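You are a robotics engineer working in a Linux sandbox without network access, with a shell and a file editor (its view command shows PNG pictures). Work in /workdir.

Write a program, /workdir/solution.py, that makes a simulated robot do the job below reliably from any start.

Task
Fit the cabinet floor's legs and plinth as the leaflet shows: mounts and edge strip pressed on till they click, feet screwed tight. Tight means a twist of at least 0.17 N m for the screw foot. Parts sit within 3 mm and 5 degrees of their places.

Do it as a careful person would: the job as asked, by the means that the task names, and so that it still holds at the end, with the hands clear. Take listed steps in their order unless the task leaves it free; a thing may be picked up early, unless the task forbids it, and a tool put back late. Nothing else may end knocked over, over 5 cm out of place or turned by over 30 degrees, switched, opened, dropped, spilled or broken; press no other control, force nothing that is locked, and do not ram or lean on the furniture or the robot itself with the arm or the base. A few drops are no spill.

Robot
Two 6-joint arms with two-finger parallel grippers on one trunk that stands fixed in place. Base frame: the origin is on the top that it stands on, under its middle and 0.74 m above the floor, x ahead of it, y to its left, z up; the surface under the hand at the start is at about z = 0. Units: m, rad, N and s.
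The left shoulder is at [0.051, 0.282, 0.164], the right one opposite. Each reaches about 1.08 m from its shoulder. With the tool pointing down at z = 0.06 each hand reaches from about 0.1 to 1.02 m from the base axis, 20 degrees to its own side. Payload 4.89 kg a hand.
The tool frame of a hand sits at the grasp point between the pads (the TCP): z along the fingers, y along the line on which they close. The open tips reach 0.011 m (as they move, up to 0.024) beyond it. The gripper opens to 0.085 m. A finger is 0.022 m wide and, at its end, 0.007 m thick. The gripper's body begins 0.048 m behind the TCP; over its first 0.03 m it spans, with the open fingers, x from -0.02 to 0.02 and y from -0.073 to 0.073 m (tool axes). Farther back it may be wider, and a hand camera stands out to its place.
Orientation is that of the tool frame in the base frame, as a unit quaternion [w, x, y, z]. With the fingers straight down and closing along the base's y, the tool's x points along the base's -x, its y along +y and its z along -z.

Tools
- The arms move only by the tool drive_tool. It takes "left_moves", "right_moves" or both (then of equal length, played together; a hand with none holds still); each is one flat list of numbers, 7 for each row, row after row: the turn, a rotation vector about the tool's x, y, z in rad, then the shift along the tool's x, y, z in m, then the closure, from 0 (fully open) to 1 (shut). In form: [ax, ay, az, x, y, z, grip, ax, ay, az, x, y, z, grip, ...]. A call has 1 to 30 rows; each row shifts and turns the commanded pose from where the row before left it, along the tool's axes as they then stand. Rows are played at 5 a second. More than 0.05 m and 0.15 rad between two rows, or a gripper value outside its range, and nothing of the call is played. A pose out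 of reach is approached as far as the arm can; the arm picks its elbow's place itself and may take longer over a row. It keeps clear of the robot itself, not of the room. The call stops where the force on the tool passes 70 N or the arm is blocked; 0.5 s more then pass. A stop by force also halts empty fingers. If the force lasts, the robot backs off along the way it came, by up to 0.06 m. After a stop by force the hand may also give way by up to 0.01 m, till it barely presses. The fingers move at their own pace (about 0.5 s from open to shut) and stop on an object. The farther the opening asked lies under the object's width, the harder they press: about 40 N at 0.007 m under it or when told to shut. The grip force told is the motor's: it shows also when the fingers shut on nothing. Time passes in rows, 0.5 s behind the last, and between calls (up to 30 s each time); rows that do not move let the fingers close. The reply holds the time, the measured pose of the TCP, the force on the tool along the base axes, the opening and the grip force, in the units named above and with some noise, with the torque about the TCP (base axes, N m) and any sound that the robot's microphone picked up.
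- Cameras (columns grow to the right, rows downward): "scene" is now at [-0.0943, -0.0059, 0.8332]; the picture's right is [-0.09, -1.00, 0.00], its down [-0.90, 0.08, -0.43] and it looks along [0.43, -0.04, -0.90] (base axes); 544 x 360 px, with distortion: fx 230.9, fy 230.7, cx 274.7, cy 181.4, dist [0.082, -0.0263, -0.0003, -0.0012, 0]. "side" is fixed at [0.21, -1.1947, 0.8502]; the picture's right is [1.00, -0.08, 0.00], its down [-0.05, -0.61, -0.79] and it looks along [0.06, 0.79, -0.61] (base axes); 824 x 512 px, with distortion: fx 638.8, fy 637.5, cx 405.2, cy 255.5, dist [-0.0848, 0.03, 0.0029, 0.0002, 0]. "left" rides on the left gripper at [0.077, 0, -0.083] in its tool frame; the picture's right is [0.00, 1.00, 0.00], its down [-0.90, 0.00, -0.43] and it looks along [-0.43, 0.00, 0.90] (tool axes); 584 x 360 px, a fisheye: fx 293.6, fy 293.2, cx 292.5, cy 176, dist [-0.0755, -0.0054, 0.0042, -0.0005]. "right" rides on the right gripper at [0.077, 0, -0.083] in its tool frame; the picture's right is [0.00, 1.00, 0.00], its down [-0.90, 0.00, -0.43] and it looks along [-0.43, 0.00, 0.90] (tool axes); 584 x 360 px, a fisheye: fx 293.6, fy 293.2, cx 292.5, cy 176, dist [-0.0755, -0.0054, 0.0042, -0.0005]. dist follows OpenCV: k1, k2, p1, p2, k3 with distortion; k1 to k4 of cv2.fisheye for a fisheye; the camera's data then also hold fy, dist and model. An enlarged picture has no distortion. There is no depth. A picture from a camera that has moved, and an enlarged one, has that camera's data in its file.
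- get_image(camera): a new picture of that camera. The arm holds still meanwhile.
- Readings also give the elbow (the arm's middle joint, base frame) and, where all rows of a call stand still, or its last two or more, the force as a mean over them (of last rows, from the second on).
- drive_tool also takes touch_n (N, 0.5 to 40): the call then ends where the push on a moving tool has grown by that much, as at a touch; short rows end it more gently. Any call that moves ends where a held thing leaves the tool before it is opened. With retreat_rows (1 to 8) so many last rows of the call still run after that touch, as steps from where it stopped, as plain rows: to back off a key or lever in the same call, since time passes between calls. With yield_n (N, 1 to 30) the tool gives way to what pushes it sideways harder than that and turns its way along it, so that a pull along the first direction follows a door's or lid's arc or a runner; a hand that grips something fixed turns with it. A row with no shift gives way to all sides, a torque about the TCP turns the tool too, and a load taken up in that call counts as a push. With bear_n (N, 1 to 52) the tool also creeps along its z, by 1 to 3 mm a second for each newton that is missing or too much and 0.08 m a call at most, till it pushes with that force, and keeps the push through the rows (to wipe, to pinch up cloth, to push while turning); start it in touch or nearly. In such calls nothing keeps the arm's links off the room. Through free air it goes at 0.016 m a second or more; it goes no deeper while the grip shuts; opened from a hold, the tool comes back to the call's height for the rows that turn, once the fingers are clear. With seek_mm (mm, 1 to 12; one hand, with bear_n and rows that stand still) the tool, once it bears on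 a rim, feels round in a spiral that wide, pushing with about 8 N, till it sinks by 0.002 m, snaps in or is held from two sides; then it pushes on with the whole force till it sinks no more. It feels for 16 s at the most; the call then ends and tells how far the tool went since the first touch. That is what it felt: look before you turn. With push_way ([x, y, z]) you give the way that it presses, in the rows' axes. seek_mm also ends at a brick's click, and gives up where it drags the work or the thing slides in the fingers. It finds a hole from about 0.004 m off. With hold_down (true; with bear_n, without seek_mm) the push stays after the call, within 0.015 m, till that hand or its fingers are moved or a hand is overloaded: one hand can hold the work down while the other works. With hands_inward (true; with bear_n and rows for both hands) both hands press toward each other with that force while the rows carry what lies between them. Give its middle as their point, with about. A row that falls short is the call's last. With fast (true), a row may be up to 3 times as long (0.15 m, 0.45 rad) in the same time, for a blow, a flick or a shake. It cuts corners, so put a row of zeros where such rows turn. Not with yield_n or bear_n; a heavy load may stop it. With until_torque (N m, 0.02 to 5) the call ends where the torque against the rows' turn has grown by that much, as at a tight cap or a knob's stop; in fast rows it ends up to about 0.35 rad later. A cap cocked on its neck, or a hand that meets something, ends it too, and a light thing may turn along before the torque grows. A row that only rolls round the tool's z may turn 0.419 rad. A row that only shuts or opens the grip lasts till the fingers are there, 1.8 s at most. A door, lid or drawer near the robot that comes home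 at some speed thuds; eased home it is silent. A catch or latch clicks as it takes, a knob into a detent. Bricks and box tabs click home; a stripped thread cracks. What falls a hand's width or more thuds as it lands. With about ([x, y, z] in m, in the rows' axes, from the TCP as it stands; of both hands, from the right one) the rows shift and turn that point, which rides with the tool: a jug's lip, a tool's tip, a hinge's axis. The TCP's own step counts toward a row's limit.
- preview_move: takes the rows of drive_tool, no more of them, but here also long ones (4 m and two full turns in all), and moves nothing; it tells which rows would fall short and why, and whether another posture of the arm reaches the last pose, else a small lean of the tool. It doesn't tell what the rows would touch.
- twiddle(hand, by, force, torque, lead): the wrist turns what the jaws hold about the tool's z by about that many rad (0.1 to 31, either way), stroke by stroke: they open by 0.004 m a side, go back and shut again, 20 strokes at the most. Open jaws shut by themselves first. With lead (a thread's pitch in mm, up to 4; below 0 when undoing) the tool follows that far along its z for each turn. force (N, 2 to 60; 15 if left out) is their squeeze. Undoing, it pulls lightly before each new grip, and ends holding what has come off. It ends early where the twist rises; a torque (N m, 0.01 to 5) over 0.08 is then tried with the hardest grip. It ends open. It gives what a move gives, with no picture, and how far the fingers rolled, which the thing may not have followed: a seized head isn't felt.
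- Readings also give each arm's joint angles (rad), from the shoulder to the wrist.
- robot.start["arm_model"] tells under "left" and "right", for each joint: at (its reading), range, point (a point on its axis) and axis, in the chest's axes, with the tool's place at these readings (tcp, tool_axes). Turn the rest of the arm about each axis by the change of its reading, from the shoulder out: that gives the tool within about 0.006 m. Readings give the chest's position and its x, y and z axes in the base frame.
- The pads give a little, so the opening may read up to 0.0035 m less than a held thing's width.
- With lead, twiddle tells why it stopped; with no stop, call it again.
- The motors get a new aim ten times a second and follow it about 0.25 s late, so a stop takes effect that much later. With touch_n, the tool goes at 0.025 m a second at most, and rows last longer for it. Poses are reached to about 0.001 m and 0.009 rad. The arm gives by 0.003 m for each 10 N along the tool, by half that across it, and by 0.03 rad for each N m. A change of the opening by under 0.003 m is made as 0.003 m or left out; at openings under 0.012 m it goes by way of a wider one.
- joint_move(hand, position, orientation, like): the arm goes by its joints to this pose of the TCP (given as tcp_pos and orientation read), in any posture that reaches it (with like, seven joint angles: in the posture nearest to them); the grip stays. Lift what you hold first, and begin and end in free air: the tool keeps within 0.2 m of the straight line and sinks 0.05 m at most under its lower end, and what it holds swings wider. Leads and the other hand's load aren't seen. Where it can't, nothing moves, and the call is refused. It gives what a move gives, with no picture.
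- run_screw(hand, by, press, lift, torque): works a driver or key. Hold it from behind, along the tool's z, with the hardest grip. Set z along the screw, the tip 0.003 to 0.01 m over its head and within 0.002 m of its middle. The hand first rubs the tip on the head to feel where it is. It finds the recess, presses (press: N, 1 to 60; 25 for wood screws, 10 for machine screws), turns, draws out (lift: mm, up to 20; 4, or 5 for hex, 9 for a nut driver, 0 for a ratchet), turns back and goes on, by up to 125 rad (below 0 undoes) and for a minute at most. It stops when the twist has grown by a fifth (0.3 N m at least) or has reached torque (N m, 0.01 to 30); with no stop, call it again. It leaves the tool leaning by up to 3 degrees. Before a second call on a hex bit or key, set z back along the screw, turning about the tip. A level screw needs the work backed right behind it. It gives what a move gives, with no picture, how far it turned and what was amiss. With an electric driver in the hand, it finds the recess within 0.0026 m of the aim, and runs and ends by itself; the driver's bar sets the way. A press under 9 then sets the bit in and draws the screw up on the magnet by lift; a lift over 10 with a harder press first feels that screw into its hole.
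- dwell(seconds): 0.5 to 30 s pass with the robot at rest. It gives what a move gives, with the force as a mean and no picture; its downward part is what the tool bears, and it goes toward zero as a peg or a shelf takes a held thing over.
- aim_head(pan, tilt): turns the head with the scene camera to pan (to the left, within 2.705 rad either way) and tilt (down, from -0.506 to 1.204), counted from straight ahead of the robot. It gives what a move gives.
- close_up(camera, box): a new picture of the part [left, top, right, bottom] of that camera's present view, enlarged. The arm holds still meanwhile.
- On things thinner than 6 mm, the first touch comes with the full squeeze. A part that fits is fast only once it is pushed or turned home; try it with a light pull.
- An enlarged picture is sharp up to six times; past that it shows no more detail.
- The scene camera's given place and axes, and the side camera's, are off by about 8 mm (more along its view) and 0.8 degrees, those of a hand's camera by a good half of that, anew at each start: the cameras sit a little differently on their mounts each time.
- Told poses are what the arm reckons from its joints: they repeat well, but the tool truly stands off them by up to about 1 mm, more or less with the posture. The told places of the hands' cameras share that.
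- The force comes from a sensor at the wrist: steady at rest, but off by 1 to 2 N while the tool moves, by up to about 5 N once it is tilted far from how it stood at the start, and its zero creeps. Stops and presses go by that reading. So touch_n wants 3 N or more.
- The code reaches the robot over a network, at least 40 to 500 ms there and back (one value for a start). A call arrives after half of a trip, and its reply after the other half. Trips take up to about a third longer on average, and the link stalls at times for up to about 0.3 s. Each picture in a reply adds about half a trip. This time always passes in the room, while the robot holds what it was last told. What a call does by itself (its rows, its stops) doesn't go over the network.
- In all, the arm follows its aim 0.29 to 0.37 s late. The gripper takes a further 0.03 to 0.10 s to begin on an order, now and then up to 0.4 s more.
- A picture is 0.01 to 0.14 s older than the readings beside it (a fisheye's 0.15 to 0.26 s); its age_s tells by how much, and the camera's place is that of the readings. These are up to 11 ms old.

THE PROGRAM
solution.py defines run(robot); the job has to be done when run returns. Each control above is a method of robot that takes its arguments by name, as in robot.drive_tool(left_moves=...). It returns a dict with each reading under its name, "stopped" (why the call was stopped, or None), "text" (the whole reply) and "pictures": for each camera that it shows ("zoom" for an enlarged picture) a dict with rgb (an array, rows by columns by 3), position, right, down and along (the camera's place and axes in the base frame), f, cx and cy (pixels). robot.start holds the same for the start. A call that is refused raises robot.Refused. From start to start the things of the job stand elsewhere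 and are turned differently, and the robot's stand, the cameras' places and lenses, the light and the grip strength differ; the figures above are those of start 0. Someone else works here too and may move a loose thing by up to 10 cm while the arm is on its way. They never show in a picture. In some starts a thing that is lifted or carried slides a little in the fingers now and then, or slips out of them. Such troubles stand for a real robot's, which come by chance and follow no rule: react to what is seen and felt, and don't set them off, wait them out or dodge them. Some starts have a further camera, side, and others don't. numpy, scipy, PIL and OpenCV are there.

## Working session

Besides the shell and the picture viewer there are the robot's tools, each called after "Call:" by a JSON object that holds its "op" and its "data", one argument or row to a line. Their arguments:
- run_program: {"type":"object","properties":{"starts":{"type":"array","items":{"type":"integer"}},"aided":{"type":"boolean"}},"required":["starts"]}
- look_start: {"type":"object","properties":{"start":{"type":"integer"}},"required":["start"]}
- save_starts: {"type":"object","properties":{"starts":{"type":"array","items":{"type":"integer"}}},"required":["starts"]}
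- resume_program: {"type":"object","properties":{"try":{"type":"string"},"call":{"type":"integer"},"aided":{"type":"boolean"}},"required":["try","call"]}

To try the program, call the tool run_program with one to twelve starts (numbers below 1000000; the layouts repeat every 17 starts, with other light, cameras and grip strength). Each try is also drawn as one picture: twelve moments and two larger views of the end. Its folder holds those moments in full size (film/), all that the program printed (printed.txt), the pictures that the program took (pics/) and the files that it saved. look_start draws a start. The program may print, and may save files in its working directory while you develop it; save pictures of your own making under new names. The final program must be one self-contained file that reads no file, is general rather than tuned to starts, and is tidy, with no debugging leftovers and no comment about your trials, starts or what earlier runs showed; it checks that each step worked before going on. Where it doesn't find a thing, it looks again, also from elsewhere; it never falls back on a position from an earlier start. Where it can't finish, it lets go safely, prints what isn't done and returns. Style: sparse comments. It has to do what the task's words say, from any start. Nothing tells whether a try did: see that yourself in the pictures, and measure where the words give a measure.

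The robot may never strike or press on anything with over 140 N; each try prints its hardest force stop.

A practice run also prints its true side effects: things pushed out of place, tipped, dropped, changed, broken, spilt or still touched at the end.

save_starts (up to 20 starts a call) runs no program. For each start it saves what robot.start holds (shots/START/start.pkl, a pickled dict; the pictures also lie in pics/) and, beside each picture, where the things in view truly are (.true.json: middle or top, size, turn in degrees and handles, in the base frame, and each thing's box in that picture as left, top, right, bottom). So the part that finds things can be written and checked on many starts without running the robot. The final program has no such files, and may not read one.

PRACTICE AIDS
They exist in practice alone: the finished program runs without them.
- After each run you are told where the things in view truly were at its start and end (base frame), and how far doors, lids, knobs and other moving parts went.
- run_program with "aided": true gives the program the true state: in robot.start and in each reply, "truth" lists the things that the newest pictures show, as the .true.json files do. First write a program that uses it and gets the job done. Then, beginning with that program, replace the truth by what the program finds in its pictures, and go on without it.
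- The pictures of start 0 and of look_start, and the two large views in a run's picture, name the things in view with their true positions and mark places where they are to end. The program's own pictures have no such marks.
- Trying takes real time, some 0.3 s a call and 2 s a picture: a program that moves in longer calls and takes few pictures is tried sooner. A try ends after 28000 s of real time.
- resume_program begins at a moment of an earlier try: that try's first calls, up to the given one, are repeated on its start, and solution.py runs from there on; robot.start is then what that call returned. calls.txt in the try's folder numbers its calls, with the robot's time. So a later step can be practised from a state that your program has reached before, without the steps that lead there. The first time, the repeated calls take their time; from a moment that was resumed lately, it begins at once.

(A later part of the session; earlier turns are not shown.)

```bash
cd /workdir && cat src/a_geom.py src/b_solid.py src/c_arm.py
```

```text
import math
import re

import cv2
import numpy as np
from scipy.spatial.transform import Rotation

X, Y, Z = np.eye(3)


# ---------------------------------------------------------------- geometry

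def unit(v):
    v = np.asarray(v, float)
    return v / np.maximum(np.linalg.norm(v, axis=-1, keepdims=True), 1e-12)


def rot(v):
    return cv2.Rodrigues(np.asarray(v, float).reshape(3, 1))[0]


def rotvec(R):
    return Rotation.from_matrix(R).as_rotvec()


def pose(R=None, p=(0, 0, 0)):
    T = np.eye(4)
    if R is not None:
        T[:3, :3] = R
    T[:3, 3] = p
    return T


def inv(T):
    return pose(T[:3, :3].T, -T[:3, :3].T @ T[:3, 3])


def apply(T, pts):
    return np.asarray(pts, float) @ T[:3, :3].T + T[:3, 3]


def shift(x=0.0, y=0.0, z=0.0):
    return pose(None, (x, y, z))


def spin(angle):
    return pose(rot(Z * angle))


def moved(T, by):
    return pose(T[:3, :3], T[:3, 3] + by)


def flat_pose(x, y, z, yaw):
    return pose(rot(Z * yaw), (x, y, z))


def heading(angle):
    return np.array([math.cos(angle), math.sin(angle), 0.0])


def yaw_of(T):
    return math.atan2(T[1, 0], T[0, 0])


def wrap(angle, period=2 * math.pi):
    return (angle + period / 2) % period - period / 2


def angle_between(a, b):
    return math.acos(float(np.clip(unit(a) @ unit(b), -1, 1)))


def frame(z, y):
    z = unit(z)
    y = unit(y - z * (y @ z))
    return np.column_stack([np.cross(y, z), y, z])


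def apart(A, B):
    return np.linalg.norm(A[:3, 3] - B[:3, 3]), np.linalg.norm(rotvec(A[:3, :3].T @ B[:3, :3]))


def line(A, B, step=0.04, turn=0.13):
    dist, ang = apart(A, B)
    n = max(1, math.ceil(dist / step), math.ceil(ang / turn))
    w = rotvec(A[:3, :3].T @ B[:3, :3])
    return [pose(A[:3, :3] @ rot(w * k / n), A[:3, 3] + (B[:3, 3] - A[:3, 3]) * k / n) for k in range(1, n + 1)]


def ring(radius, z, n=24, centre=(0, 0)):
    a = np.arange(n) * 2 * math.pi / n
    return np.column_stack([centre[0] + radius * np.cos(a), centre[1] + radius * np.sin(a), np.full(n, z)])


# ---------------------------------------------------------------- solids

class Solid:
    """A box with rounded upright edges; a cylinder and a capsule are special cases."""

    def __init__(self, T, half, corner=0.0, grow=0.0, bevel=(0.0, 0.0)):
        self.T, self.half, self.corner, self.grow, self.bevel = T, np.array(half, float), corner, grow, bevel
        self.reach = np.abs(T[:3, :3]) @ self.half + grow

    def at(self, T, grow=0.0):
        return Solid(T @ self.T, self.half, self.corner, self.grow + grow, self.bevel)

    def distance(self, pts):
        d = np.abs((pts - self.T[:3, 3]) @ self.T[:3, :3]) - self.half
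        x, y, z = d[..., 0] + self.corner, d[..., 1] + self.corner, d[..., 2]
        r = np.hypot(np.maximum(x, 0), np.maximum(y, 0)) + np.minimum(np.maximum(x, y), 0) - self.corner
        return np.hypot(np.maximum(r, 0), np.maximum(z, 0)) + np.minimum(np.maximum(r, z), 0) - self.grow

    def corners(self, n=32):
        a = (np.arange(n if self.corner else 4) + 0.5) * 2 * math.pi / (n if self.corner else 4)
        way = np.column_stack([np.cos(a), np.sin(a)])
        core, h = np.sign(way) * (self.half[:2] - self.corner), self.half[2]
        levels = []
        for sign, bevel in zip((-1, 1), self.bevel):
            levels += [(self.corner - bevel, sign * h)] + [(self.corner, sign * (h - bevel))] * (bevel > 0)
        return apply(self.T, np.vstack([np.column_stack([core + r * way, np.full(len(a), z)]) for r, z in levels]))

    def edges(self, spacing):
        """Points along all edges, each with the two faces' normals, the outward way and the edge's way."""
        v = self.corners().reshape(-1, 32 if self.corner else 4, 3)
        ahead = np.roll(v, -1, 1)
        sides, cap = unit(np.cross((ahead - v)[:-1], v[1:] - v[:-1])), self.T[:3, 2] + 0 * v[:1]
        faces = np.vstack([-cap, sides, cap])
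        a, b, one, other = (np.vstack(pair).reshape(-1, 3) for pair in (
            (v, v[:-1]), (ahead, v[1:]), (faces[:-1], sides), (faces[1:], np.roll(sides, 1, 1))))
        counts = np.ceil(np.linalg.norm(b - a, axis=1) / spacing).astype(int)
        share = np.concatenate([(np.arange(n) + 0.5) / n for n in counts])
        out = np.repeat(np.stack([a, one, other, one + other, b - a], 1), counts, 0)
        out[:, 0] += share[:, None] * out[:, 4]
        return out


def box(x, y, z, corner=0.0, bevel=(0.0, 0.0)):
    span = np.array([np.array([-s, s]) if np.isscalar(s) else s for s in (x, y, z)], float)
    return Solid(pose(None, span.mean(1)), np.abs(span[:, 1] - span[:, 0]) / 2, corner, bevel=bevel)


def cylinder(r, z, x=0.0, y=0.0, bevel=(0.0, 0.0)):
    return box((x - r, x + r), (y - r, y + r), z, r, bevel)


def capsule(a, b, r):
    along = np.subtract(b, a)
    R = frame(along, np.eye(3)[np.argmin(np.abs(along))])
    return Solid(pose(R, np.add(a, b) / 2), (0, 0, np.linalg.norm(along) / 2), grow=r)


def gaps(solids, pts, radii=0.0, most=0.05):
    """Distance of each ball from the nearest solid, capped at most."""
    shape = pts.shape[:-1]
    radii = np.broadcast_to(radii, shape).ravel()
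    pts = pts.reshape(-1, 3)
    out = np.full(len(pts), most)
    x, y, z = np.ascontiguousarray(pts.T)
    span, low, high = radii + most, pts.min(0), pts.max(0)
    widest = span.max()
    for s in solids:
        c, e = s.T[:3, 3], s.reach
        if (c - e - widest > high).any() or (c + e + widest < low).any():
            continue
        near = np.flatnonzero(np.abs(y - c[1]) < span + e[1])
        near = near[(np.abs(x[near] - c[0]) < span[near] + e[0]) & (np.abs(z[near] - c[2]) < span[near] + e[2])]
        if len(near):
            out[near] = np.minimum(out[near], s.distance(pts[near]) - radii[near])
    return out.reshape(shape)


# ---------------------------------------------------------------- the arms

UPPER_ARM, FOREARM, SIDE_STEP, WRIST_LINK, TOOL_LENGTH = 0.425, 0.392, 0.134, 0.1, 0.242
FULL_GAP = 0.0852
CAMERA = pose(frame([-0.4297, 0, 0.903], np.array([-0.903, 0, -0.4297])), (0.077, 0, -0.083))


def tip_reach(gap):
    return 0.011 + math.sqrt(0.0575 ** 2 - (gap / 2 - 0.0057) ** 2) - 0.044


def hand_balls(gap):
    """Rows of x, y, z, radius and spare margin in the tool frame."""
    h, tip, swing = gap / 2, tip_reach(gap), 0.8 * (1 - gap / FULL_GAP)
    knuckle, heel = np.array([h + 0.0075, tip - 0.0445]), np.array([h + 0.0255, tip - 0.051])
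    crank = np.array([0.0306, -0.0835]) + 0.0321 * heading(swing - 0.19)[:2]
    finger = [(x, h + 0.004, tip - z, 0.004, 0) for x in (-0.007, 0, 0.007) for z in np.arange(0.004, 0.036, 0.0075)]
    finger += [(x, h + y, tip - 0.001, 0.001, 0) for x in (-0.01, 0.01) for y in (0.001, 0.006)]
    finger += [(x, h + 0.008, tip - z, 0.005, 0) for x in (-0.004, 0.004) for z in (0.014, 0.024, 0.033)]
    finger += [(x, *knuckle, 0.008, 0.001) for x in (-0.0115, 0, 0.0115)]
    finger += [(x, *(knuckle + heel) / 2, 0.007, 0.001) for x in (-0.007, 0.007)]
    finger += [(x, *heel + t * (crank - heel), 0.008, 0.002) for x in (-0.007, 0.007) for t in (0, 0.33, 0.67, 1)]
    finger += [(x, *knuckle + t * ((0.0132, -0.0775) - knuckle), 0.007, 0.001) for x in (-0.0125, 0.0125)
               for t in (0.25, 0.5)]
    finger += [(0, 0.022, -0.073, 0.022, 0.002), (-0.038, 0.01, -0.087, 0.018, 0.005),
               (-0.038, 0.01, -0.103, 0.018, 0.005)]
    body = [(0, 0, -0.07, 0.022, 0.002), (0, 0, -0.105, 0.04, 0.005), (0, 0, -0.14, 0.043, 0.005),
            (0.083, 0, -0.095, 0.022, 0.005), (0.052, 0, -0.108, 0.012, 0.005)]
    return np.vstack([finger, np.multiply(finger, (1, -1, 1, 1, 1)), body])


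ROUGH_HAND = np.array([(0, 0, -0.14, 0.043), (0, 0, -0.1, 0.045), (0.083, 0, -0.095, 0.024), (-0.038, 0, -0.095, 0.026)]
                      + [(0, s * y, z, r) for s in (-1, 1)
                         for y, z, r in ((0.05, -0.08, 0.025), (0.045, -0.045, 0.03), (0.028, 0.0, 0.03))])


class Arm:
    """Kinematics in the elbow-up, wrist-out posture; q holds the six moving joints."""

    def __init__(self, side, start):
        model = start["arm_model"][side]
        self.sign = 1 if side == "left" else -1
        self.shoulder = np.add(start["chest position"], model["point"][0])
        self.low, self.high = np.delete(np.array(model["range"]), 2, 0).T + [[0.09], [-0.09]]
        self.low[2], self.low[4], self.high[4] = 0.3, 0.35, math.pi - 0.35

    def links(self, q):
        """The tool poses and, from the base outward, the links as (one end, other end, radius)."""
        q = np.atleast_2d(q)
        out = np.column_stack([np.cos(q[:, 0]), -self.sign * np.sin(q[:, 0]), np.zeros(len(q))])
        inner = -self.sign * np.cross(Z, out)
        tipped = lambda a: np.sin(a)[:, None] * out + np.cos(a)[:, None] * Z
        pitch = q[:, 1] + q[:, 2] - q[:, 3]
        shoulder = self.shoulder + 0 * out
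        elbow = shoulder + UPPER_ARM * tipped(q[:, 1])
        wrist = elbow + FOREARM * tipped(q[:, 1] + q[:, 2])
        link = tipped(pitch + math.pi / 2)
        hub = wrist + SIDE_STEP * inner + WRIST_LINK * link
        z = np.cos(q[:, 4:5]) * inner - np.sin(q[:, 4:5]) * tipped(pitch)
        x = self.sign * np.sin(q[:, 5:6]) * np.cross(z, link) - np.cos(q[:, 5:6]) * link
        T = np.tile(np.eye(4), (len(q), 1, 1))
        T[:, :3] = np.stack([x, np.cross(z, x), z, hub + TOOL_LENGTH * z], -1)
        upper, fore = 0.138 * inner, 0.007 * inner
        return T, [(shoulder + upper, shoulder + upper + 0.14 * (elbow - shoulder), 0.087),
                   (shoulder - 0.13 * Z, shoulder + 0.012 * Z, 0.072),
                   (shoulder + upper, elbow + upper, 0.052),
                   (elbow + fore, elbow + upper, 0.085),
                   (elbow + fore, wrist + fore, 0.045),
                   (wrist + fore, wrist + fore + 0.1 * (elbow - wrist), 0.068),
                   (wrist + 0.05 * inner, wrist + SIDE_STEP * inner, 0.045),
                   (hub - 0.11 * link, hub + 0.005 * link, 0.043),
                   (hub - 0.026 * z, hub + 0.08 * z, 0.043)]

    def tool(self, q):
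        return self.links(q)[0][0]

    def solve(self, T):
        """Joint angles for tool poses; NaN where they are out of reach."""
        T = np.reshape(T, (-1, 4, 4))
        x, z = T[:, :3, 0], T[:, :3, 2]
        hub = T[:, :3, 3] - TOOL_LENGTH * z - self.shoulder
        dot = lambda a, b: (a * b).sum(1)
        with np.errstate(invalid="ignore"):
            away = np.hypot(hub[:, 0], hub[:, 1])
            turn = wrap(np.arctan2(hub[:, 1], hub[:, 0]) + self.sign * np.arcsin(SIDE_STEP / away))
            out = np.column_stack([np.cos(turn), np.sin(turn), np.zeros(len(T))])
            swing = np.arccos(np.clip(dot(z, -self.sign * np.cross(Z, out)), -1, 1))
            pitch = np.arctan2(-dot(z, out), -z[:, 2])
            r, h = dot(hub, out) - WRIST_LINK * np.cos(pitch), hub[:, 2] + WRIST_LINK * np.sin(pitch)
            bend = np.arccos((r * r + h * h - UPPER_ARM ** 2 - FOREARM ** 2) / (2 * UPPER_ARM * FOREARM))
            lift = np.arctan2(r, h) - np.arctan2(FOREARM * np.sin(bend), UPPER_ARM + FOREARM * np.cos(bend))
            link = np.cos(pitch)[:, None] * out - np.sin(pitch)[:, None] * Z
            roll = np.arctan2(self.sign * dot(x, np.cross(z, link)), -dot(x, link))
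            q = np.column_stack([-self.sign * turn, lift, bend, lift + bend - pitch, swing, roll])
            q[~((q >= self.low) & (q <= self.high)).all(1) | (away < 0.16)] = np.nan
        return q

    def body(self, q, hand=True):
        T, links = self.links(q)
        solids = [capsule(a[0], b[0], r) for a, b, r in links]
        solids.append(cylinder(0.077, (0, 0.1), *self.shoulder[:2]))
        if hand:
            solids += [Solid(T[0] @ shift(*b[:3]), (0, 0, 0), grow=b[3]) for b in ROUGH_HAND]
        return solids

    def clearance(self, q, solids, balls, most=0.03):
        """Least free distance of arm and hand from the solids and from the arm itself, per posture."""
        q = np.reshape(q, (-1, 6))
        out = np.full(len(q), -1.0)
        ok = np.flatnonzero(~np.isnan(q).any(1))
        if not len(ok):
            return out
        T, links = self.links(q[ok])
        place = lambda b: b[:, :3] @ T[:, :3, :3].transpose(0, 2, 1) + T[:, None, :3, 3]
        beads = [a[:, None] + (b - a)[:, None] * np.linspace(first, 1, n)[:, None]
                 for (a, b, _), first, n in zip(links, (0, 0, 0.3, 0, 0, 0, 0, 0, 0), (3, 0, 6, 3, 9, 2, 3, 4, 4))]
        sizes = [np.full(b.shape[1], link[2]) for b, link in zip(beads, links)]
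        free = np.minimum(gaps(solids, place(balls), balls[:, 3] + balls[:, 4], most).min(1),
                          gaps(solids, np.hstack(beads[1:]), np.hstack(sizes[1:]) + 0.008, most).min(1))
        hub = T[:, :2, 3] - TOOL_LENGTH * T[:, :2, 2] - self.shoulder[:2]
        musts = [gaps(solids, beads[0], sizes[0], 0.01).min(1) - 0.003,
                 hub[:, 0] * np.cos(q[ok, 0]) - self.sign * hub[:, 1] * np.sin(q[ok, 0]) - 0.07]
        rough = balls[(balls[:, 3] > 0.0075) | (balls[:, 3] < 0.002)]
        pts, radii = np.hstack([place(rough)] + beads[5:]), np.hstack([rough[:, 3]] + sizes[5:])
        for k, (a, b, r) in enumerate(links[:6]):
            n = len(radii) if k < 3 else len(rough)
            rel, along = pts[:, :n] - a[:, None], (b - a)[:, None]
            rel -= np.clip(rel @ along.transpose(0, 2, 1) / (along * along).sum(-1, keepdims=True), 0, 1) * along
            musts.append((np.sqrt(np.einsum("ijk,ijk->ij", rel, rel)) - radii[:n]).min(1) - r - 0.006)
        out[ok] = np.minimum(free, np.where(np.min(musts, 0) > 0, most, np.min(musts, 0)))
        return out

    def route(self, a, b, solids, balls, margin=0.02):
        """A list of postures from a to b whose straight joins are free, or None."""
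        weight = np.array([1, 1, 0.8, 0.4, 0.4, 0.2])
        length = lambda p, q: np.linalg.norm((q - p) * weight, axis=-1)
        ends = np.minimum(self.clearance([a, b], solids, balls) - 0.003, margin)

        def free_part(p, q):
            way = p + (q - p) * np.linspace(0, 1, 2 + int(length(p, q) / 0.025))[1:, None]
            need = np.minimum(margin, np.minimum(ends[0] + 0.04 * length(a, way), ends[1] + 0.04 * length(b, way)))
            hit = np.flatnonzero(self.clearance(way, solids, balls) < need)
            return way[:hit[0] if len(hit) else None], not len(hit)

        if free_part(a, b)[1]:
            return [a, b]
        rng = np.random.default_rng(0)
        trees = [[(a, None)], [(b, None)]]

        def grow(tree, aim):
            node = min(tree, key=lambda n: length(n[0], aim))
            way, whole = free_part(node[0], aim)
            if whole or len(way) > 3:
                tree.append((way[-1 if whole else -2], node))
            return whole

        def branch(node):
            return [node[0]] + branch(node[1]) if node else []

        for n in range(240):
            near = (a, b)[n % 2] + (b - a) * (0.5 - n % 2) * rng.uniform(0, 2) * (n > 5)
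            aim = self.solve(moved(self.tool(near), Z * rng.uniform(0.05, 0.3)))[0]
            if n > 20 or np.isnan(aim[0]):
                aim = np.where(np.isnan(aim), near, aim) + rng.normal(size=6) * min(0.6, n / 100) / np.sqrt(weight)
            grow(trees[n % 2], np.clip(aim, self.low, self.high))
            if grow(trees[1 - n % 2], trees[n % 2][-1][0]):
                break
        else:
            return None
        path = branch(trees[0][-1])[::-1] + branch(trees[1][-1])[1:]
        for _ in range(25):
            i, j = sorted(rng.integers(0, len(path) - 1, 2))
            p, q = (path[k] + (path[k + 1] - path[k]) * t for k, t in ((i, rng.random() ** 2), (j, rng.random() ** 0.5)))
            if i < j and free_part(p, q)[1]:
                path = path[:i + 1] + [p, q] + path[j + 1:]
        return path

    def trace(self, path, step=0.047, turn=0.14):
        """Tool poses, one a row, along a list of postures."""
        fine = np.vstack([p + (q - p) * np.linspace(0, 1, 2 + int(np.abs(q - p).max() / 0.01))[1:, None]
                          for p, q in zip([path[0]] + path, path)])
        T = self.links(fine)[0]
        moves = np.linalg.norm(np.diff(T[:, :3, 3], axis=0), axis=1) / step
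        turns = np.arccos(np.clip(((T[1:, :3, :3] * T[:-1, :3, :3]).sum((1, 2)) - 1) / 2, -1, 1)) / turn
        used = np.r_[0, np.cumsum(np.max([moves, turns, np.abs(np.diff(fine, axis=0)).max(1) / 0.22], 0) + 1e-9)]
        marks = np.linspace(0, used[-1], 2 + int(used[-1]))[1:]
        return list(self.links(np.column_stack([np.interp(marks, used, c) for c in fine.T]))[0])
```

```bash
cd /workdir && cat src/d_kit.py src/e_view.py src/f_fit.py
```

```text
# ---------------------------------------------------------------- the kit and its surroundings

class Kind:
    def __init__(self, name, colour, solids, period, count=1):
        self.name, self.colour, self.solids, self.period, self.count = name, colour, solids, period, count
        self.corners = [s.corners() for s in solids]
        pts = np.vstack(self.corners)
        self.middle = (pts.min(0) + pts.max(0)) / 2
        self.radius = np.linalg.norm(pts - self.middle, axis=1).max()
        self.edges = np.vstack([s.edges(0.0015 if self.radius < 0.1 else 0.003) for s in solids])
        self.rests = [self.resting(np.eye(3))]
        self.stable = list(self.rests)

    def resting(self, R, level=0.0):
        """The pose, centred over the origin, in which the thing touches a level surface."""
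        T = pose(R, -R @ self.middle)
        return moved(T, Z * (level - apply(T, np.vstack(self.corners))[:, 2].min()))

    def balls(self, T):
        """Small balls over the thing's surface, for checking the way while it is carried."""
        pts = self.edges[:, 0]
        pts = pts[np.unique(np.floor(pts / 0.012 + 0.5), axis=0, return_index=True)[1]]
        return np.column_stack([apply(T, pts), np.tile((0.0015, 0.001), (len(pts), 1))])


class Thing:
    def __init__(self, kind, T):
        self.kind, self.T, self.views, self.score = kind, T, [], 0.0

    def centre(self):
        return apply(self.T, self.kind.middle)

    def solids(self, grow=0.0):
        return [s.at(self.T, grow) for s in self.kind.solids]


def tipped(degrees, roll=0.0):
    return rot(X * math.radians(degrees)) @ rot(Z * math.radians(roll))


SEATS = [(x, y) for y in (-0.052, 0.052) for x in (-0.105, 0.105)]
HOLES = [(x + side, y) for x, y in SEATS for side in (-0.016, 0.016)]

PANEL = Kind("panel", "white", [box(0.15, 0.1, (-0.018, 0))], 2 * math.pi)
MOUNT = Kind("mount", "dark", [box(0.029, 0.021, (0, 0.0045), 0.008), cylinder(0.017, (0.0045, 0.05), bevel=(0, 0.001))]
             + [cylinder(0.005, (-0.011, 0), x, bevel=(0.0017, 0)) for x in (-0.016, 0.016)], math.pi, 4)
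CLIP = Kind("clip", "red", [cylinder(0.022, (0, 0.022)), box(0.012, (-0.0486, -0.018), (0, 0.0035)),
                            box(0.012, (-0.0317, -0.028), (0, 0.03)), box(0.012, (-0.049, -0.0448), (0, 0.03))],
            2 * math.pi, 2)
FOOT = Kind("foot", "grey", [cylinder(0.0115, (0, 0.016), bevel=(0.002, 0)), cylinder(0.017, (0.016, 0.044)),
                             cylinder(0.0258, (0.044, 0.056))], 0, 4)
BOARD = Kind("board", "brown", [box(0.148, 0.006, (0, 0.078))], math.pi)
STRIP = Kind("strip", "grey", [box(0.1515, 0.0095, (0, 0.015))], math.pi)
BLOCK = Kind("block", "wood", [box(0.079, 0.079, (0, 0.024))], math.pi / 2, 2)
CARTON = Kind("carton", "grey", [box(0.055, 0.04, (0, 0.06))], math.pi)
LEAFLET = Kind("leaflet", "grey", [box(0.21, 0.002, (0, 0.297)).at(pose(tipped(-27), (0, -0.095, 0.001))),
                                   box(0.21, 0.0965, (0, 0.004))], 2 * math.pi)
STAND = [box(0.155, 0.024, (-0.008, 0.02))]
PROP = [box(0.21, (0.02, 0.1), (0, 0.22)), box(0.21, (-0.035, 0.1), (0, 0.11))]

# The ways in which each thing may lie, the usual ones first.
PANEL.rests = [PANEL.resting(np.eye(3), 0.003)]
BOARD.rests = [BOARD.resting(np.eye(3), 0.008)]
FOOT.rests += [FOOT.resting(tipped(72)), FOOT.resting(tipped(180))]
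MOUNT.rests = [MOUNT.resting(tipped(95)), MOUNT.resting(tipped(0), 0.013), MOUNT.resting(tipped(32)),
               MOUNT.resting(tipped(105, 90)), MOUNT.resting(tipped(180)), MOUNT.resting(tipped(90), 0.011)]
CLIP.rests += [CLIP.resting(tipped(172)), CLIP.resting(tipped(90) @ rot(Z * 1.37)), CLIP.resting(tipped(90) @ rot(Z * -1.37))]
MOUNT.stable, FOOT.stable = [MOUNT.rests[0], MOUNT.rests[2]], FOOT.rests[:2]


def panel_edges():
    """The top's rim, seen from behind or against the brown front, and the holes."""
    rim = PANEL.edges[(PANEL.edges[:, 0, 2] > -1e-6)]
    rim[rim[:, 0, 1] < -0.0999, 1] = -Z
    way = ring(1, 0, 16)
    return np.vstack([rim] + [np.stack([0.0056 * way + (x, y, 0), 0 * way - Z, 0 * way + Z, -way, np.cross(Z, way)], 1)
                              for x, y in HOLES])


PANEL.edges = panel_edges()
BLOCK.edges = BLOCK.edges[BLOCK.edges[:, 0, 2] > 0.0239]
BLOCK.edges[:, 1:3] = Z, -Z


# ---------------------------------------------------------------- pictures

def above(value, level, soft):
    return np.clip(0.5 + (value - level) / (2 * soft), 0, 1)


# Each rule takes brightness, redness and yellowness as log ratios, with the bare bench at zero.
COLOURS = {
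    "bench": lambda l, a, b: above(-np.abs(a), -0.08, 0.02) * above(-np.abs(b), -0.1, 0.02),
    "dark": lambda l, a, b: above(-1.22 * np.exp(l) - a - b, -0.58, 0.08) * above(a - b, -0.12, 0.05),
    "grey": lambda l, a, b: above(-b - 0.05 * l, 0.1, 0.035) * above(a - b, -0.08, 0.04) * above(l, -1.2, 0.2),
    "white": lambda l, a, b: above(l, -0.12, 0.12) * above(-a - b, 0.15, 0.06),
    "red": lambda l, a, b: above(a, 0.22, 0.07) * above(a - b, 0.14, 0.04),
    "brown": lambda l, a, b: above(a - b, 0.07, 0.03) * above(a, -0.02, 0.03) * above(-a, -0.28 + 0.08 * l, 0.06),
    "wood": lambda l, a, b: above(l, 0.06, 0.06) * above(b, -0.09, 0.04),
    "blue": lambda l, a, b: above(-b, 0.42, 0.08),
}


class Eye:
    """How a hand's camera really sits, relative to where it is said to be."""

    def __init__(self):
        self.T, self.tone = np.eye(4), np.array([5.24, 0.13, 0.23])


class View:
    """A picture with its camera's place; the robot's own body is masked out."""

    def __init__(self, picture, eye, robot=()):
        u, _, vt = np.linalg.svd(np.column_stack([picture["right"], picture["down"], picture["along"]]))
        self.told, self.eye, self.maps = pose(u @ vt, picture["position"]), eye, {}
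        self.focal = np.array([picture["f"], picture.get("fy", picture["f"])])
        self.centre = np.array([picture["cx"], picture["cy"]])
        self.bend = picture["dist"] if picture.get("model") == "fisheye" else None
        self.rgb = cv2.GaussianBlur(np.asarray(picture["rgb"], np.float32), (0, 0), 0.7)
        self.robot = robot
        self.mask()
        r, g, b = cv2.split(np.log(self.rgb + 4))
        self.shades = np.dstack([g, r - g, g - b])
        some = self.shades[2::4, 2::4]
        bench = (np.abs(some - (5.1, 0.14, 0.27)) < (0.7, 0.09, 0.14)).all(2)
        if bench.mean() > 0.04 and self.bend is not None:
            eye.tone = np.median(some[bench], 0)
        self.shades -= eye.tone.astype(np.float32)
        spread = lambda m: cv2.GaussianBlur(m.astype(np.float32), (0, 0), self.focal[0] / 28)
        self.shades[..., 0] -= cv2.resize(spread(some[..., 0] * bench) / (spread(bench) + 0.02), g.shape[::-1])

    @property
    def T(self):
        return self.told @ self.eye.T

    def project(self, pts):
        T = self.T
        c = (pts - T[:3, 3]) @ T[:3, :3]
        if self.bend is None:
            return c[..., :2] / np.maximum(c[..., 2:], 1e-3) * self.focal + self.centre
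        r = np.hypot(c[..., 0], c[..., 1]) + 1e-12
        t = np.minimum(np.arctan2(r, c[..., 2]), 1.6)
        return c[..., :2] * (t * np.polyval([*self.bend[::-1], 1], t * t) / r)[..., None] * self.focal + self.centre

    def mask(self):
        self.open = np.zeros(self.rgb.shape[:2], np.float32)
        cv2.circle(self.open, np.int32(self.centre), int(0.95 * self.focal[0]) if self.bend is not None else 2000, 1, -1)
        self.open[:2] = self.open[-2:] = self.open[:, :2] = self.open[:, -2:] = 0
        for s in self.robot:
            beads = apply(s.T, np.outer(np.linspace(-1, 1, 1 + math.ceil(4 * s.half[2] / s.grow)), s.half))
            way = beads - self.T[:3, 3]
            far = np.linalg.norm(way, axis=1)
            for uv, d, ahead in zip(self.project(beads), far, way @ self.T[:3, 2]):
                if ahead > 0.2 * d and d > 1.2 * s.grow:
                    cv2.circle(self.open, np.int32(uv.round()), int(self.focal[0] * math.asin(s.grow / d) + 4), 0, -1)

    def colour(self, name):
        if name not in self.maps:
            self.maps[name] = COLOURS[name](*cv2.split(self.shades)).astype(np.float32)
        return self.maps[name]


def sample(image, uv):
    uv = np.asarray(uv, np.float32)
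    out = cv2.remap(image, uv.reshape(len(uv), -1, 2), None, cv2.INTER_LINEAR)
    return out.reshape(uv.shape[:-1] + image.shape[2:])


RAY = 0.003 + 0.3 * np.linspace(0, 1, 36) ** 2.2


def hidden(pts, camera, solids, steps=RAY):
    """Whether a solid lies on the line of sight to each point."""
    if not len(pts) or not solids:
        return np.zeros(len(pts), bool)
    way = camera - pts
    steps = np.minimum(steps, np.linalg.norm(way, axis=1, keepdims=True))
    return (gaps(solids, pts[:, None] + unit(way)[:, None] * steps[..., None], most=1e-4) < 0).any(1)


# ---------------------------------------------------------------- fitting a shape to the edges in pictures

def outline(thing, view, others):
    """The visible points of a thing's outline, with the outward way of each in the picture."""
    camera, e = view.T[:3, 3], thing.kind.edges
    facing = np.einsum("ijk,ik->ij", e[:, 1:3], apply(inv(thing.T), camera) - e[:, 0]) > 0
    e = e[facing[:, 0] != facing[:, 1]] @ thing.T[:3, :3].T
    pts = e[:, 0] + thing.T[:3, 3]
    if len(pts):
        uv = view.project(pts)
        keep = np.unique(np.floor(uv / 3) @ (1, 4096), return_index=True)[1]
        keep = keep[sample(view.open, uv[keep]) > 0.99]
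        e, pts = e[keep], pts[keep]
    out = unit(np.cross(camera - pts, e[:, 4]))
    out *= np.sign((out * e[:, 3]).sum(1))[:, None]
    keep = ~hidden(pts, camera, others)
    if len(thing.kind.solids) > 1:
        keep &= ~hidden(pts + 0.0012 * out, camera, thing.solids(), np.arange(-0.06, 0.06, 0.003))
    pts, along, out = pts[keep], unit(e[keep, 4]), out[keep]
    uv = view.project(pts)
    normal = unit((view.project(pts + 1e-4 * along) - uv)[:, ::-1] * (1, -1))
    return pts, normal * np.sign(((view.project(pts + 1e-4 * out) - uv) * normal).sum(1))[:, None]


def find_edges(view, pts, normal, colour, reach):
    """Offset, in pixels along each normal, of the best step out of the colour; NaN where there is none."""
    reach = np.clip(reach * view.focal[0] / np.linalg.norm(pts - view.T[:3, 3], axis=1, keepdims=True), 2.5, 30)
    s = np.arange(-int(reach.max()) - 4, int(reach.max()) + 5)
    uv = view.project(pts)[:, None] + normal[:, None] * s[:, None]
    step = np.linalg.norm(np.gradient(sample(view.rgb, uv), axis=1), axis=2)
    inside, clear = sample(view.colour(colour), uv), sample(view.open, uv)
    before, after = (np.roll(inside, 2 * k, 1) + np.roll(inside, 3 * k, 1) for k in (1, -1))
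    peak = (step >= np.roll(step, 1, 1)) & (step > np.roll(step, -1, 1)) & (np.abs(s) <= reach) & (clear > 0.99)
    score = peak * np.sqrt(step) * before / 2 * (1 - 0.35 * after) * np.exp(-0.7 * (s / reach) ** 2)
    i, j = np.arange(len(pts)), np.clip(score.argmax(1), 1, len(s) - 2)
    a, b, c = step[i, j - 1], step[i, j], step[i, j + 1]
    return np.where((score[i, j] > 0.5) & (b > 2.5), s[j] + (a - c) / np.minimum(2 * (a - 2 * b + c), -1e-6), np.nan), reach[:, 0]


def fit(things, views, others, spread, reach=0.008, axes=np.eye(3), eyes=()):
    """Moves the things as one body onto their edges. spread is the doubt beforehand: three turns and three
    shifts in the given axes. Any eyes are calibrated as well. Returns, for each view, the points that were
    looked for and those that were found."""
    first = 6 + 6 * len(eyes)
    doubt = np.r_[spread, [0.01, 0.01, 0.01, 0.005, 0.005, 0.005] * len(eyes), [0.0004, 0.0004, 0.0004, 0.4] * len(views)]
    x, counts = np.zeros(len(doubt)), np.zeros((len(views), 2))
    for stage, span in enumerate(reach * np.array([1, 0.7, 0.4, 0.2, 0.1, 0.1])):
        rows, misses, scales, weights, owner = [], [], [], [], []
        pivot = things[0].centre()
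        counts[:] = 0
        for k, view in enumerate(views):
            for thing in things:
                pts, normal = outline(thing, view, others + [s for t in things if t is not thing for s in t.solids()])
                if len(pts) < 3:
                    continue
                slope = np.column_stack([((view.project(pts + 1e-5 * d) - view.project(pts)) * normal).sum(1) * 1e5
                                         for d in np.eye(3)])
                miss, pixels = find_edges(view, pts, normal, thing.kind.colour, span)
                J = np.zeros((len(pts), len(x)))
                J[:, :6] = np.hstack([np.cross(pts - pivot, slope) @ axes, slope @ axes])
                if view.eye in eyes:
                    R, at = view.T[:3, :3], 6 + 6 * eyes.index(view.eye)
                    J[:, at:at + 6] = -np.hstack([np.cross(pts - view.T[:3, 3], slope) @ R, slope @ R])
                J[:, first + 4 * k:][:, :4] = np.column_stack([slope, np.full(len(pts), thing is things[0])])
                ok = ~np.isnan(miss)
                counts[k, 0] += len(pts)
                rows.append(J[ok])
                misses.append((miss - J[:, first:] @ x[first:])[ok])
                scales.append(np.maximum(0.25 * pixels[ok], 0.6))
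                weights.append(np.full(ok.sum(), 4 * min(1, 40 / len(pts))))
                owner.append(np.full(ok.sum(), k))
        if not rows:
            break
        J, miss, scale, weight, owner = map(np.concatenate, (rows, misses, scales, weights, owner))
        step = np.zeros(len(x))
        for _ in range(5):
            w = weight * (0.6 / scale) ** 2 / (1 + ((miss - J @ step) / scale) ** 2)
            step = np.linalg.solve(J.T @ (J * w[:, None]) + np.diag(doubt ** -2), J.T @ (w * miss) - x / doubt ** 2)
        x += step
        counts[:, 1] = np.bincount(owner, np.abs(miss - J @ step) < 1.2, len(views))
        change = shift(*pivot) @ pose(rot(axes @ step[:3]), axes @ step[3:6]) @ shift(*-pivot)
        for thing in things:
            thing.T = change @ thing.T
        for eye, d in zip(eyes, step[6:first].reshape(-1, 6)):
            eye.T = eye.T @ pose(rot(d[:3]), d[3:])
    return counts
```

```bash
cd /workdir && cat src/g_find.py src/h_robot.py
```

```text
# ---------------------------------------------------------------- finding things by their silhouettes

def level_grid(centre, cell, half):
    x, y = np.meshgrid(*(np.arange(-n, n + 1) * cell for n in half))
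    return np.add(centre, np.dstack([x, y, 0 * x]))


def find_bench(views):
    """The part of the plane z = 0 that the bench covers."""
    grid = level_grid((0.35, 0, 0), 0.01, (65, 100))
    seen = shown = 0
    for view in views:
        uv = view.project(grid)
        clear = sample(view.open, uv)
        seen, shown = seen + clear, shown + clear * sample(view.colour("bench"), uv)
    pts = grid[cv2.erode(np.uint8(shown > 0.6 * seen + 0.1), None, iterations=3) > 0]
    centre, size, angle = cv2.minAreaRect(np.float32(pts[:, :2]))
    return Solid(flat_pose(*centre, 0, math.radians(angle)), (size[0] / 2 + 0.015, size[1] / 2 + 0.015, 1))


class Layers:
    """What the views show of one colour, laid on a level grid through the height of a kind of thing."""

    def __init__(self, kind, views, bench, known, centre, span):
        self.kind, self.cell = kind, min(0.001 + kind.radius / 50, 0.006) * (2 if np.max(span) > 0.3 else 1)
        self.centre = np.array([*centre[:2], apply(kind.rests[0], kind.middle)[2]])
        self.half, self.span = int((1.4 * kind.radius + 0.012) / self.cell), np.int32(np.broadcast_to(span, 2) / self.cell)
        grid = level_grid(self.centre, self.cell, self.span + self.half)
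        known = [t for t in known if t.kind is not BLOCK and (t.kind is not PANEL or kind.colour not in ("dark", "red"))]
        self.layers = []
        for view in views:
            camera, uv = view.T[:3, 3], view.project(grid)
            far, height = np.linalg.norm(grid - camera, axis=2), camera[2] - self.centre[2]
            weight = sample(view.open, uv) * above(height / far, 0.5, 0.1) * 0.4 / far
            if height > self.centre[2] + 0.05 and weight.max() > 0.1:
                weight *= bench.distance(camera + (grid - camera) * camera[2] / height) < 0
                for things, grow in (known, 0.002), ([t for t in known if t.kind in (LEAFLET, CARTON)], 0.015):
                    weight *= cv2.dilate(self.shadow(things, camera, far.shape), None, iterations=math.ceil(grow / self.cell)) == 0
                weight = np.float32(weight)
                self.layers.append((camera, weight, weight * sample(view.colour(kind.colour), uv)))
        self.layers = sorted(self.layers, key=lambda layer: -layer[1].sum())[:4 if np.max(span) < 0.3 else None]

    def shadow(self, things, camera, shape):
        mask = np.zeros(shape, np.uint8)
        for thing in things:
            for pts in thing.kind.corners:
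                p = apply(thing.T, pts) - camera
                p = camera + p * ((self.centre[2] - camera[2]) / np.minimum(p[:, 2:], -0.03))
                p = (p - self.centre)[:, :2] / self.cell + (shape[1] // 2, shape[0] // 2)
                cv2.fillConvexPoly(mask, cv2.convexHull(np.int32(p * 16)), 1, cv2.LINE_8, 4)
        return mask

    def merge(self):
        weight, shown = (sum(layer[k] for layer in self.layers) for k in (1, 2))
        seen = np.minimum(weight / 0.5, 1)
        self.layers = [(self.centre + 100 * Z, seen, seen * (shown / (weight + 1e-6)) ** 2)]

    def overlap(self, T):
        """For each shift of the pose over the grid, how well the silhouettes cover the colour, from 0 to 1."""
        thing, size = Thing(self.kind, moved(T, self.centre * (1, 1, 0))), 2 * self.half + 1
        both = either = least = 0
        for camera, weight, shown in self.layers:
            mask = np.float32(self.shadow([thing], camera, (size, size)))
            rim = cv2.dilate(mask, None, iterations=int((0.008 + self.kind.radius / 20) / self.cell))
            mask = (mask + cv2.erode(mask, None)) / 2
            both = both + cv2.matchTemplate(shown, mask, cv2.TM_CCORR)
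            either = either + cv2.matchTemplate(weight, mask, cv2.TM_CCORR) + cv2.matchTemplate(shown, rim - mask, cv2.TM_CCORR)
            least += 0.6 * mask.sum() / len(self.layers)
        return both / np.maximum(either, least + 1)

    def best(self, poses):
        """The score and pose of the best match among the poses and all their shifts."""
        scores = np.array([self.overlap(T) for T in poses])
        return self.pick(poses, scores)[:2]

    def pick(self, poses, scores):
        k, row, col = np.unravel_index(scores.argmax(), scores.shape)
        x, y = self.centre[:2] + ((col, row) - self.span) * self.cell
        return scores.max(), moved(poses[k], (x, y, 0)), row, col


def turned(kind, rest, arc):
    """The rest at headings so close that the thing's ends move by arc from one to the next."""
    period = kind.period if abs(rest[2, 2]) > 0.999 else 2 * math.pi
    n = max(1, round(period * kind.radius / arc))
    return [spin(period * k / n) @ rest for k in range(n)]


def spots(kind, views, bench, known, count):
    """Likely poses of a kind of thing anywhere on the bench, the best first."""
    layers = Layers(kind, views, bench, known, (0.36, 0), (0.46, 0.8))
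    if not layers.layers:
        return []
    layers.merge()
    poses = turned(kind, kind.rests[0], 0.04 if kind.radius < 0.1 or kind is LEAFLET else 0.012)
    scores, out = np.array([layers.overlap(T) for T in poses]), []
    while len(out) < count + 6:
        score, T, row, col = layers.pick(poses, scores)
        if score < 0.12:
            break
        out.append(T)
        n = int(min(1.1 * kind.radius, 0.1) / layers.cell)
        scores[:, max(0, row - n):row + n, max(0, col - n):col + n] = 0
    return out


def facing_views(thing, views, most=5):
    ways = [view.T[:3, 3] - thing.centre() for view in views]
    near = sorted(range(len(views)), key=lambda k: np.linalg.norm(ways[k]))
    return [views[k] for k in near if unit(ways[k])[2] > 0.4][:most + 3]


def identify(kind, views, bench, known, T):
    """The thing that best explains the pictures near a likely pose, with a score from 0 to 1."""
    look = lambda T, span: Layers(kind, views, bench, known, apply(T, kind.middle), span)
    layers = look(T, 0.012 + kind.radius / 5)
    if not layers.layers:
        return 0.0, Thing(kind, T)
    if kind.radius < 0.05:
        trials = sorted((layers.best(turned(kind, rest, 0.012)) for rest in kind.rests), key=lambda t: -t[0])
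        trials = [t for t in trials[:3] if t[0] > trials[0][0] - 0.12]
    else:
        for step in (0.15, 0.05, 0.02) if kind is LEAFLET else (0.04, 0.015):
            ends = (0, math.pi) if step > 0.1 else (0,)
            trials = [layers.best([spin(yaw_of(T) + k * step + end) @ kind.rests[0] for k in range(-3, 4) for end in ends])]
            T = trials[0][1]
            layers = look(T, 0.03)
    out = []
    for score, T in trials:
        thing = Thing(kind, T)
        if score > 0.3 and kind not in (LEAFLET, CARTON):
            spread = [0.15, 0.15, 0.2, 0.005, 0.005, 0.004] if kind in (MOUNT, FOOT) else [0.02, 0.02, 0.15, 0.005, 0.005, 0.002]
            counts = fit([thing], facing_views(thing, views), [s for t in known for s in t.solids()], spread, 0.006).sum(0)
            score = look(thing.T, 0).best([moved(thing.T, thing.centre() * (-1, -1, 0))])[0] if counts[0] else 0.0
            score = 0.6 * score + 0.4 * counts[1] / (counts[0] + 5)
        out.append((score, thing))
    return max(out, key=lambda t: t[0])


def find(kind, views, bench, known, count):
    """Up to count things of a kind that are not among the known ones."""
    found = []
    for T in spots(kind, views, bench, known, count):
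        sure = [t for t in found if t.score > 0.76]
        if len(sure) >= count:
            break
        score, thing = identify(kind, views, bench, known + sure, T)
        thing.score = score
        rivals = [t for t in found if np.linalg.norm(thing.centre() - t.centre()) < min(0.8 * kind.radius, 0.1)]
        if score > max([0.3] + [t.score for t in rivals]):
            found = [t for t in found if t not in rivals] + [thing]
    return sorted(found, key=lambda t: -t.score)[:count + 1]


# ---------------------------------------------------------------- moving the hands

class Setback(Exception):
    """A step went wrong; the job can go on after a fresh look."""


class NoWay(Setback):
    pass


GIVE = np.array([0.00015, 0.00015, 0.0003])
POST = [capsule((0, 0, 0), (-0.1, 0, 0.85), 0.048), capsule((0, 0, 0), (0, 0, 0.06), 0.058)]
ROOM = POST + [box(3, 3, (-1, 0)), box((-1, -0.38), 3, (0, 2))]


class Hand(Arm):
    def __init__(self, side, robot, state):
        super().__init__(side, state)
        self.side, self.robot, self.state = side, robot, state
        self.eye, self.opening, self.heard = Eye(), FULL_GAP, []
        self.load = self.hold = self.other = None
        self.tare = np.zeros(3)
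        self.camera = inv(self.T) @ View(state["pictures"][side], self.eye).told

    def reading(self, name):
        return np.array(self.state[f"{self.side}_{name}"], float)

    @property
    def T(self):
        return pose(Rotation.from_quat(np.roll(self.reading("orientation"), -1)).as_matrix(), self.reading("tcp_pos"))

    @property
    def q(self):
        return np.delete(self.reading("joint angles"), 2)

    @property
    def gap(self):
        return float(self.reading("finger_gap"))

    def balls(self):
        return np.vstack([hand_balls(self.gap)] + ([self.load.kind.balls(self.hold)] if self.load else []))

    def occupied(self, q):
        """The solids of the arm and of what it holds."""
        return self.body(q) + ([s.at(self.tool(q) @ self.hold) for s in self.load.kind.solids] if self.load else [])

    def base(self):
        return [capsule(self.shoulder * (1, 1, 0.1), self.shoulder + 0.012 * Z, 0.076)]

    def rows(self, steps, **options):
        """Plays turns and shifts in the tool's axes; returns why they were cut short, if they were."""
        grip = float(np.clip(1 - self.opening / FULL_GAP, 0, 1))
        for first in range(0, len(steps), 30):
            moves = [float(v) for step in steps[first:first + 30] for v in (*step, grip)]
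            reply = self.robot.drive_tool(**{self.side + "_moves": moves}, **options)
            self.state.update(reply)
            self.heard += re.findall(r"[a-z]+", str(reply.get("heard") or ""))
            if self.load:
                self.load.T = self.T @ self.hold
            if reply["stopped"]:
                return reply["stopped"]
        return None

    def play(self, poses, rest=0, **options):
        steps = [inv(a) @ b for a, b in zip([self.T] + poses, poses)]
        return self.rows([(*rotvec(s[:3, :3]), *s[:3, 3]) for s in steps] + [np.zeros(6)] * rest, **options)

    def follow(self, poses, rest=2):
        stopped = self.play(poses, rest)
        if stopped:
            raise Setback(f"the {self.side} arm was held up ({stopped})")

    def move(self, T, step=0.03, rest=2):
        self.follow(line(self.T, T, step, 0.12), rest)

    def feel(self, T, force=5, step=0.004):
        """Goes straight toward a pose and tells whether something was touched on the way."""
        return bool(self.play(line(self.T, T, step, 0.05), touch_n=force))

    def roll(self, angle, step=0.41, rest=0, **options):
        n = math.ceil(abs(angle) / step)
        return self.rows([(0, 0, angle / max(n, 1), 0, 0, 0)] * n + [np.zeros(6)] * rest, **options)

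    def grip(self, opening, rows=1):
        self.opening = min(opening, FULL_GAP)
        self.rows([np.zeros(6)] * rows)

    def press(self, force, way, **options):
        way = [float(v) for v in self.T[:3, :3].T @ way]
        return self.rows([np.zeros(6)] * 5, bear_n=force, push_way=way, **options)

    def zero(self):
        self.tare = self.reading("force")

    def relax(self):
        """Takes back the arm's spring, so that the hand stays where it is but no longer pushes."""
        for _ in range(3):
            push = self.T[:3, :3].T @ (self.reading("force") - self.tare)
            if np.linalg.norm(push) < 3:
                break
            self.rows([(0, 0, 0, *push * GIVE / 2)] * 2 + [np.zeros(6)] * 2)

    def shape(self, own):
        """Capsules that cover the arm in a picture, its own camera's or the other's."""
        T, links = self.links(self.q)
        balls = [b for b in hand_balls(self.gap) if b[0] < 0.04] if own else ROUGH_HAND
        return ([capsule(a[0], b[0], 0.85 * r) for a, b, r in links[:6 if own else None]]
                + [capsule(self.shoulder * (1, 1, 0.05), self.shoulder, 0.07)]
                + [Solid(self.T @ shift(*b[:3]), (0, 0, 0), grow=b[3]) for b in balls])

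    def picture(self):
        for _ in range(3):
            reply = self.robot.get_image(camera=self.side)
            view = View(reply["pictures"][self.side], self.eye, POST + self.shape(True) + self.other.shape(False))
            dist, angle = apart(view.told, self.T @ self.camera)
            if dist < 0.0006 and angle < 0.003:
                break
            self.rows([np.zeros(6)] * 2)
        return view


def look_turns():
    ways = [-Z] + [math.sin(lean) * heading(k * math.pi / 4) - math.cos(lean) * Z for lean in (0.42, 0.8) for k in range(8)]
    return np.array([frame(way, np.cross(way, X + 0.1 * Y)) @ rot(Z * k * math.pi / 4) for way in ways for k in range(8)])


LOOK_TURNS = look_turns()


class Rig:
    """Both arms among the things on the bench."""

    def __init__(self, robot):
        state = dict(robot.start)
        self.hands = [Hand(side, robot, state) for side in ("left", "right")]
        self.hands[0].other, self.hands[1].other = self.hands[::-1]
        self.things, self.fixtures, self.views = [], [], []

    def solids(self, hand, but=()):
        things = [t for t in self.things if t not in but and t is not hand.load]
        return ROOM + self.fixtures + hand.other.base() + [s for t in things for s in t.solids()]

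    def blockers(self, but=()):
        return [s for t in self.things if t not in but for s in t.solids()]

    def drive(self, hand, q):
        if np.abs(q - hand.q).max() < 0.01:
            return True
        path = hand.route(hand.q, q, self.solids(hand) + hand.other.occupied(hand.other.q), hand.balls())
        if path:
            hand.follow(hand.trace(path))
        return bool(path)

    def make_room(self, hand, postures, may_stay=True):
        """Parks the other arm clear of these postures."""
        other = hand.other
        taken = [s for q in postures for s in hand.occupied(q)]
        if may_stay and other.clearance(other.q, taken, other.balls())[0] > 0.025:
            return True
        parks = np.array([(turn, lift, bend, lift + bend, math.pi / 2, np.clip(other.q[5], -1.6, 1.6))
                          for lift, bend in ((-0.7, 1.75), (-0.3, 1.5)) for turn in np.arange(-1.8, 1.7, 0.3)])
        parks = parks[(parks[:, 0] >= other.low[0])]
        parks = parks[other.clearance(parks, self.solids(other) + taken + hand.occupied(hand.q), other.balls()) > 0.025]
        effort = np.abs(parks[:, 0] - other.q[0]) + 0.7 * np.abs(parks[:, 0] + 0.5) + parks[:, 1]
        sweeps = other.q + (parks[:, None] - other.q) * np.linspace(0.2, 1, 9)[:, None]
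        sweeps[..., 1:] = parks[:, None, 1:]
        blocked = other.clearance(sweeps.reshape(-1, 6), self.solids(other), other.balls()).reshape(-1, 9).min(1) < 0
        return any(self.drive(other, parks[k]) for k in np.argsort(effort + 10 * blocked)[:4])

    def travel(self, hand, q, later=()):
        between = [hand.q + (q - hand.q) * t for t in (0.3, 0.5, 0.7)]
        ready = self.make_room(hand, [q, *later, *between]) or self.make_room(hand, [q, *later])
        if not (ready and (self.drive(hand, q) or self.make_room(hand, [q, *later], False) and self.drive(hand, q))):
            raise NoWay(f"the {hand.side} arm found no free way")

    def vantages(self, hand, point, distance, solids, turns=LOOK_TURNS):
        """Free postures whose camera faces a point, with the camera's direction from the point."""
        T = np.tile(np.eye(4), (len(turns), 1, 1))
        back = -turns @ CAMERA[:3, 2]
        T[:, :3, :3], T[:, :3, 3] = turns, point + distance * back - turns @ CAMERA[:3, 3]
        q = hand.solve(T)
        free = (hand.clearance(q, solids, hand.balls()) > 0.018) & (back[:, 2] > 0.55)
        return q[free], back[free]

    def look(self, point, distance, hands=None, unlike=(), but=(), turns=LOOK_TURNS):
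        """A picture of a point from the handiest free place, if possible not from where other views were taken."""
        options = []
        for hand in hands or self.hands:
            for far in distance, distance + 0.08:
                for q, back in zip(*self.vantages(hand, point, far, self.solids(hand), turns)):
                    near = min([angle_between(back, v.T[:3, 3] - point) for v in unlike], default=1)
                    effort = np.abs((q - hand.q) * (1, 1, 0.8, 0.6, 0.6, 0.5)).sum()
                    options.append((effort + 8 * (far - distance) + 8 * max(0.6 - near, 0) + 3 * (1 - back[2]), hand, q))
        tries = 0
        for _, hand, q in sorted(options, key=lambda o: o[0]):
            around = point + ring(0.02, 0.015, 4)
            camera = (hand.tool(q) @ CAMERA)[:3, 3]
            if hidden(around, camera, self.solids(hand, but) + hand.body(q, False)[:6]).sum() > 1:
                continue
            try:
                self.travel(hand, q)
                return self.note(hand.picture())
            except NoWay:
                tries += 1
                if tries > 2:
                    break
        return None

    def note(self, view):
        self.views.append(view)
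        return view
```

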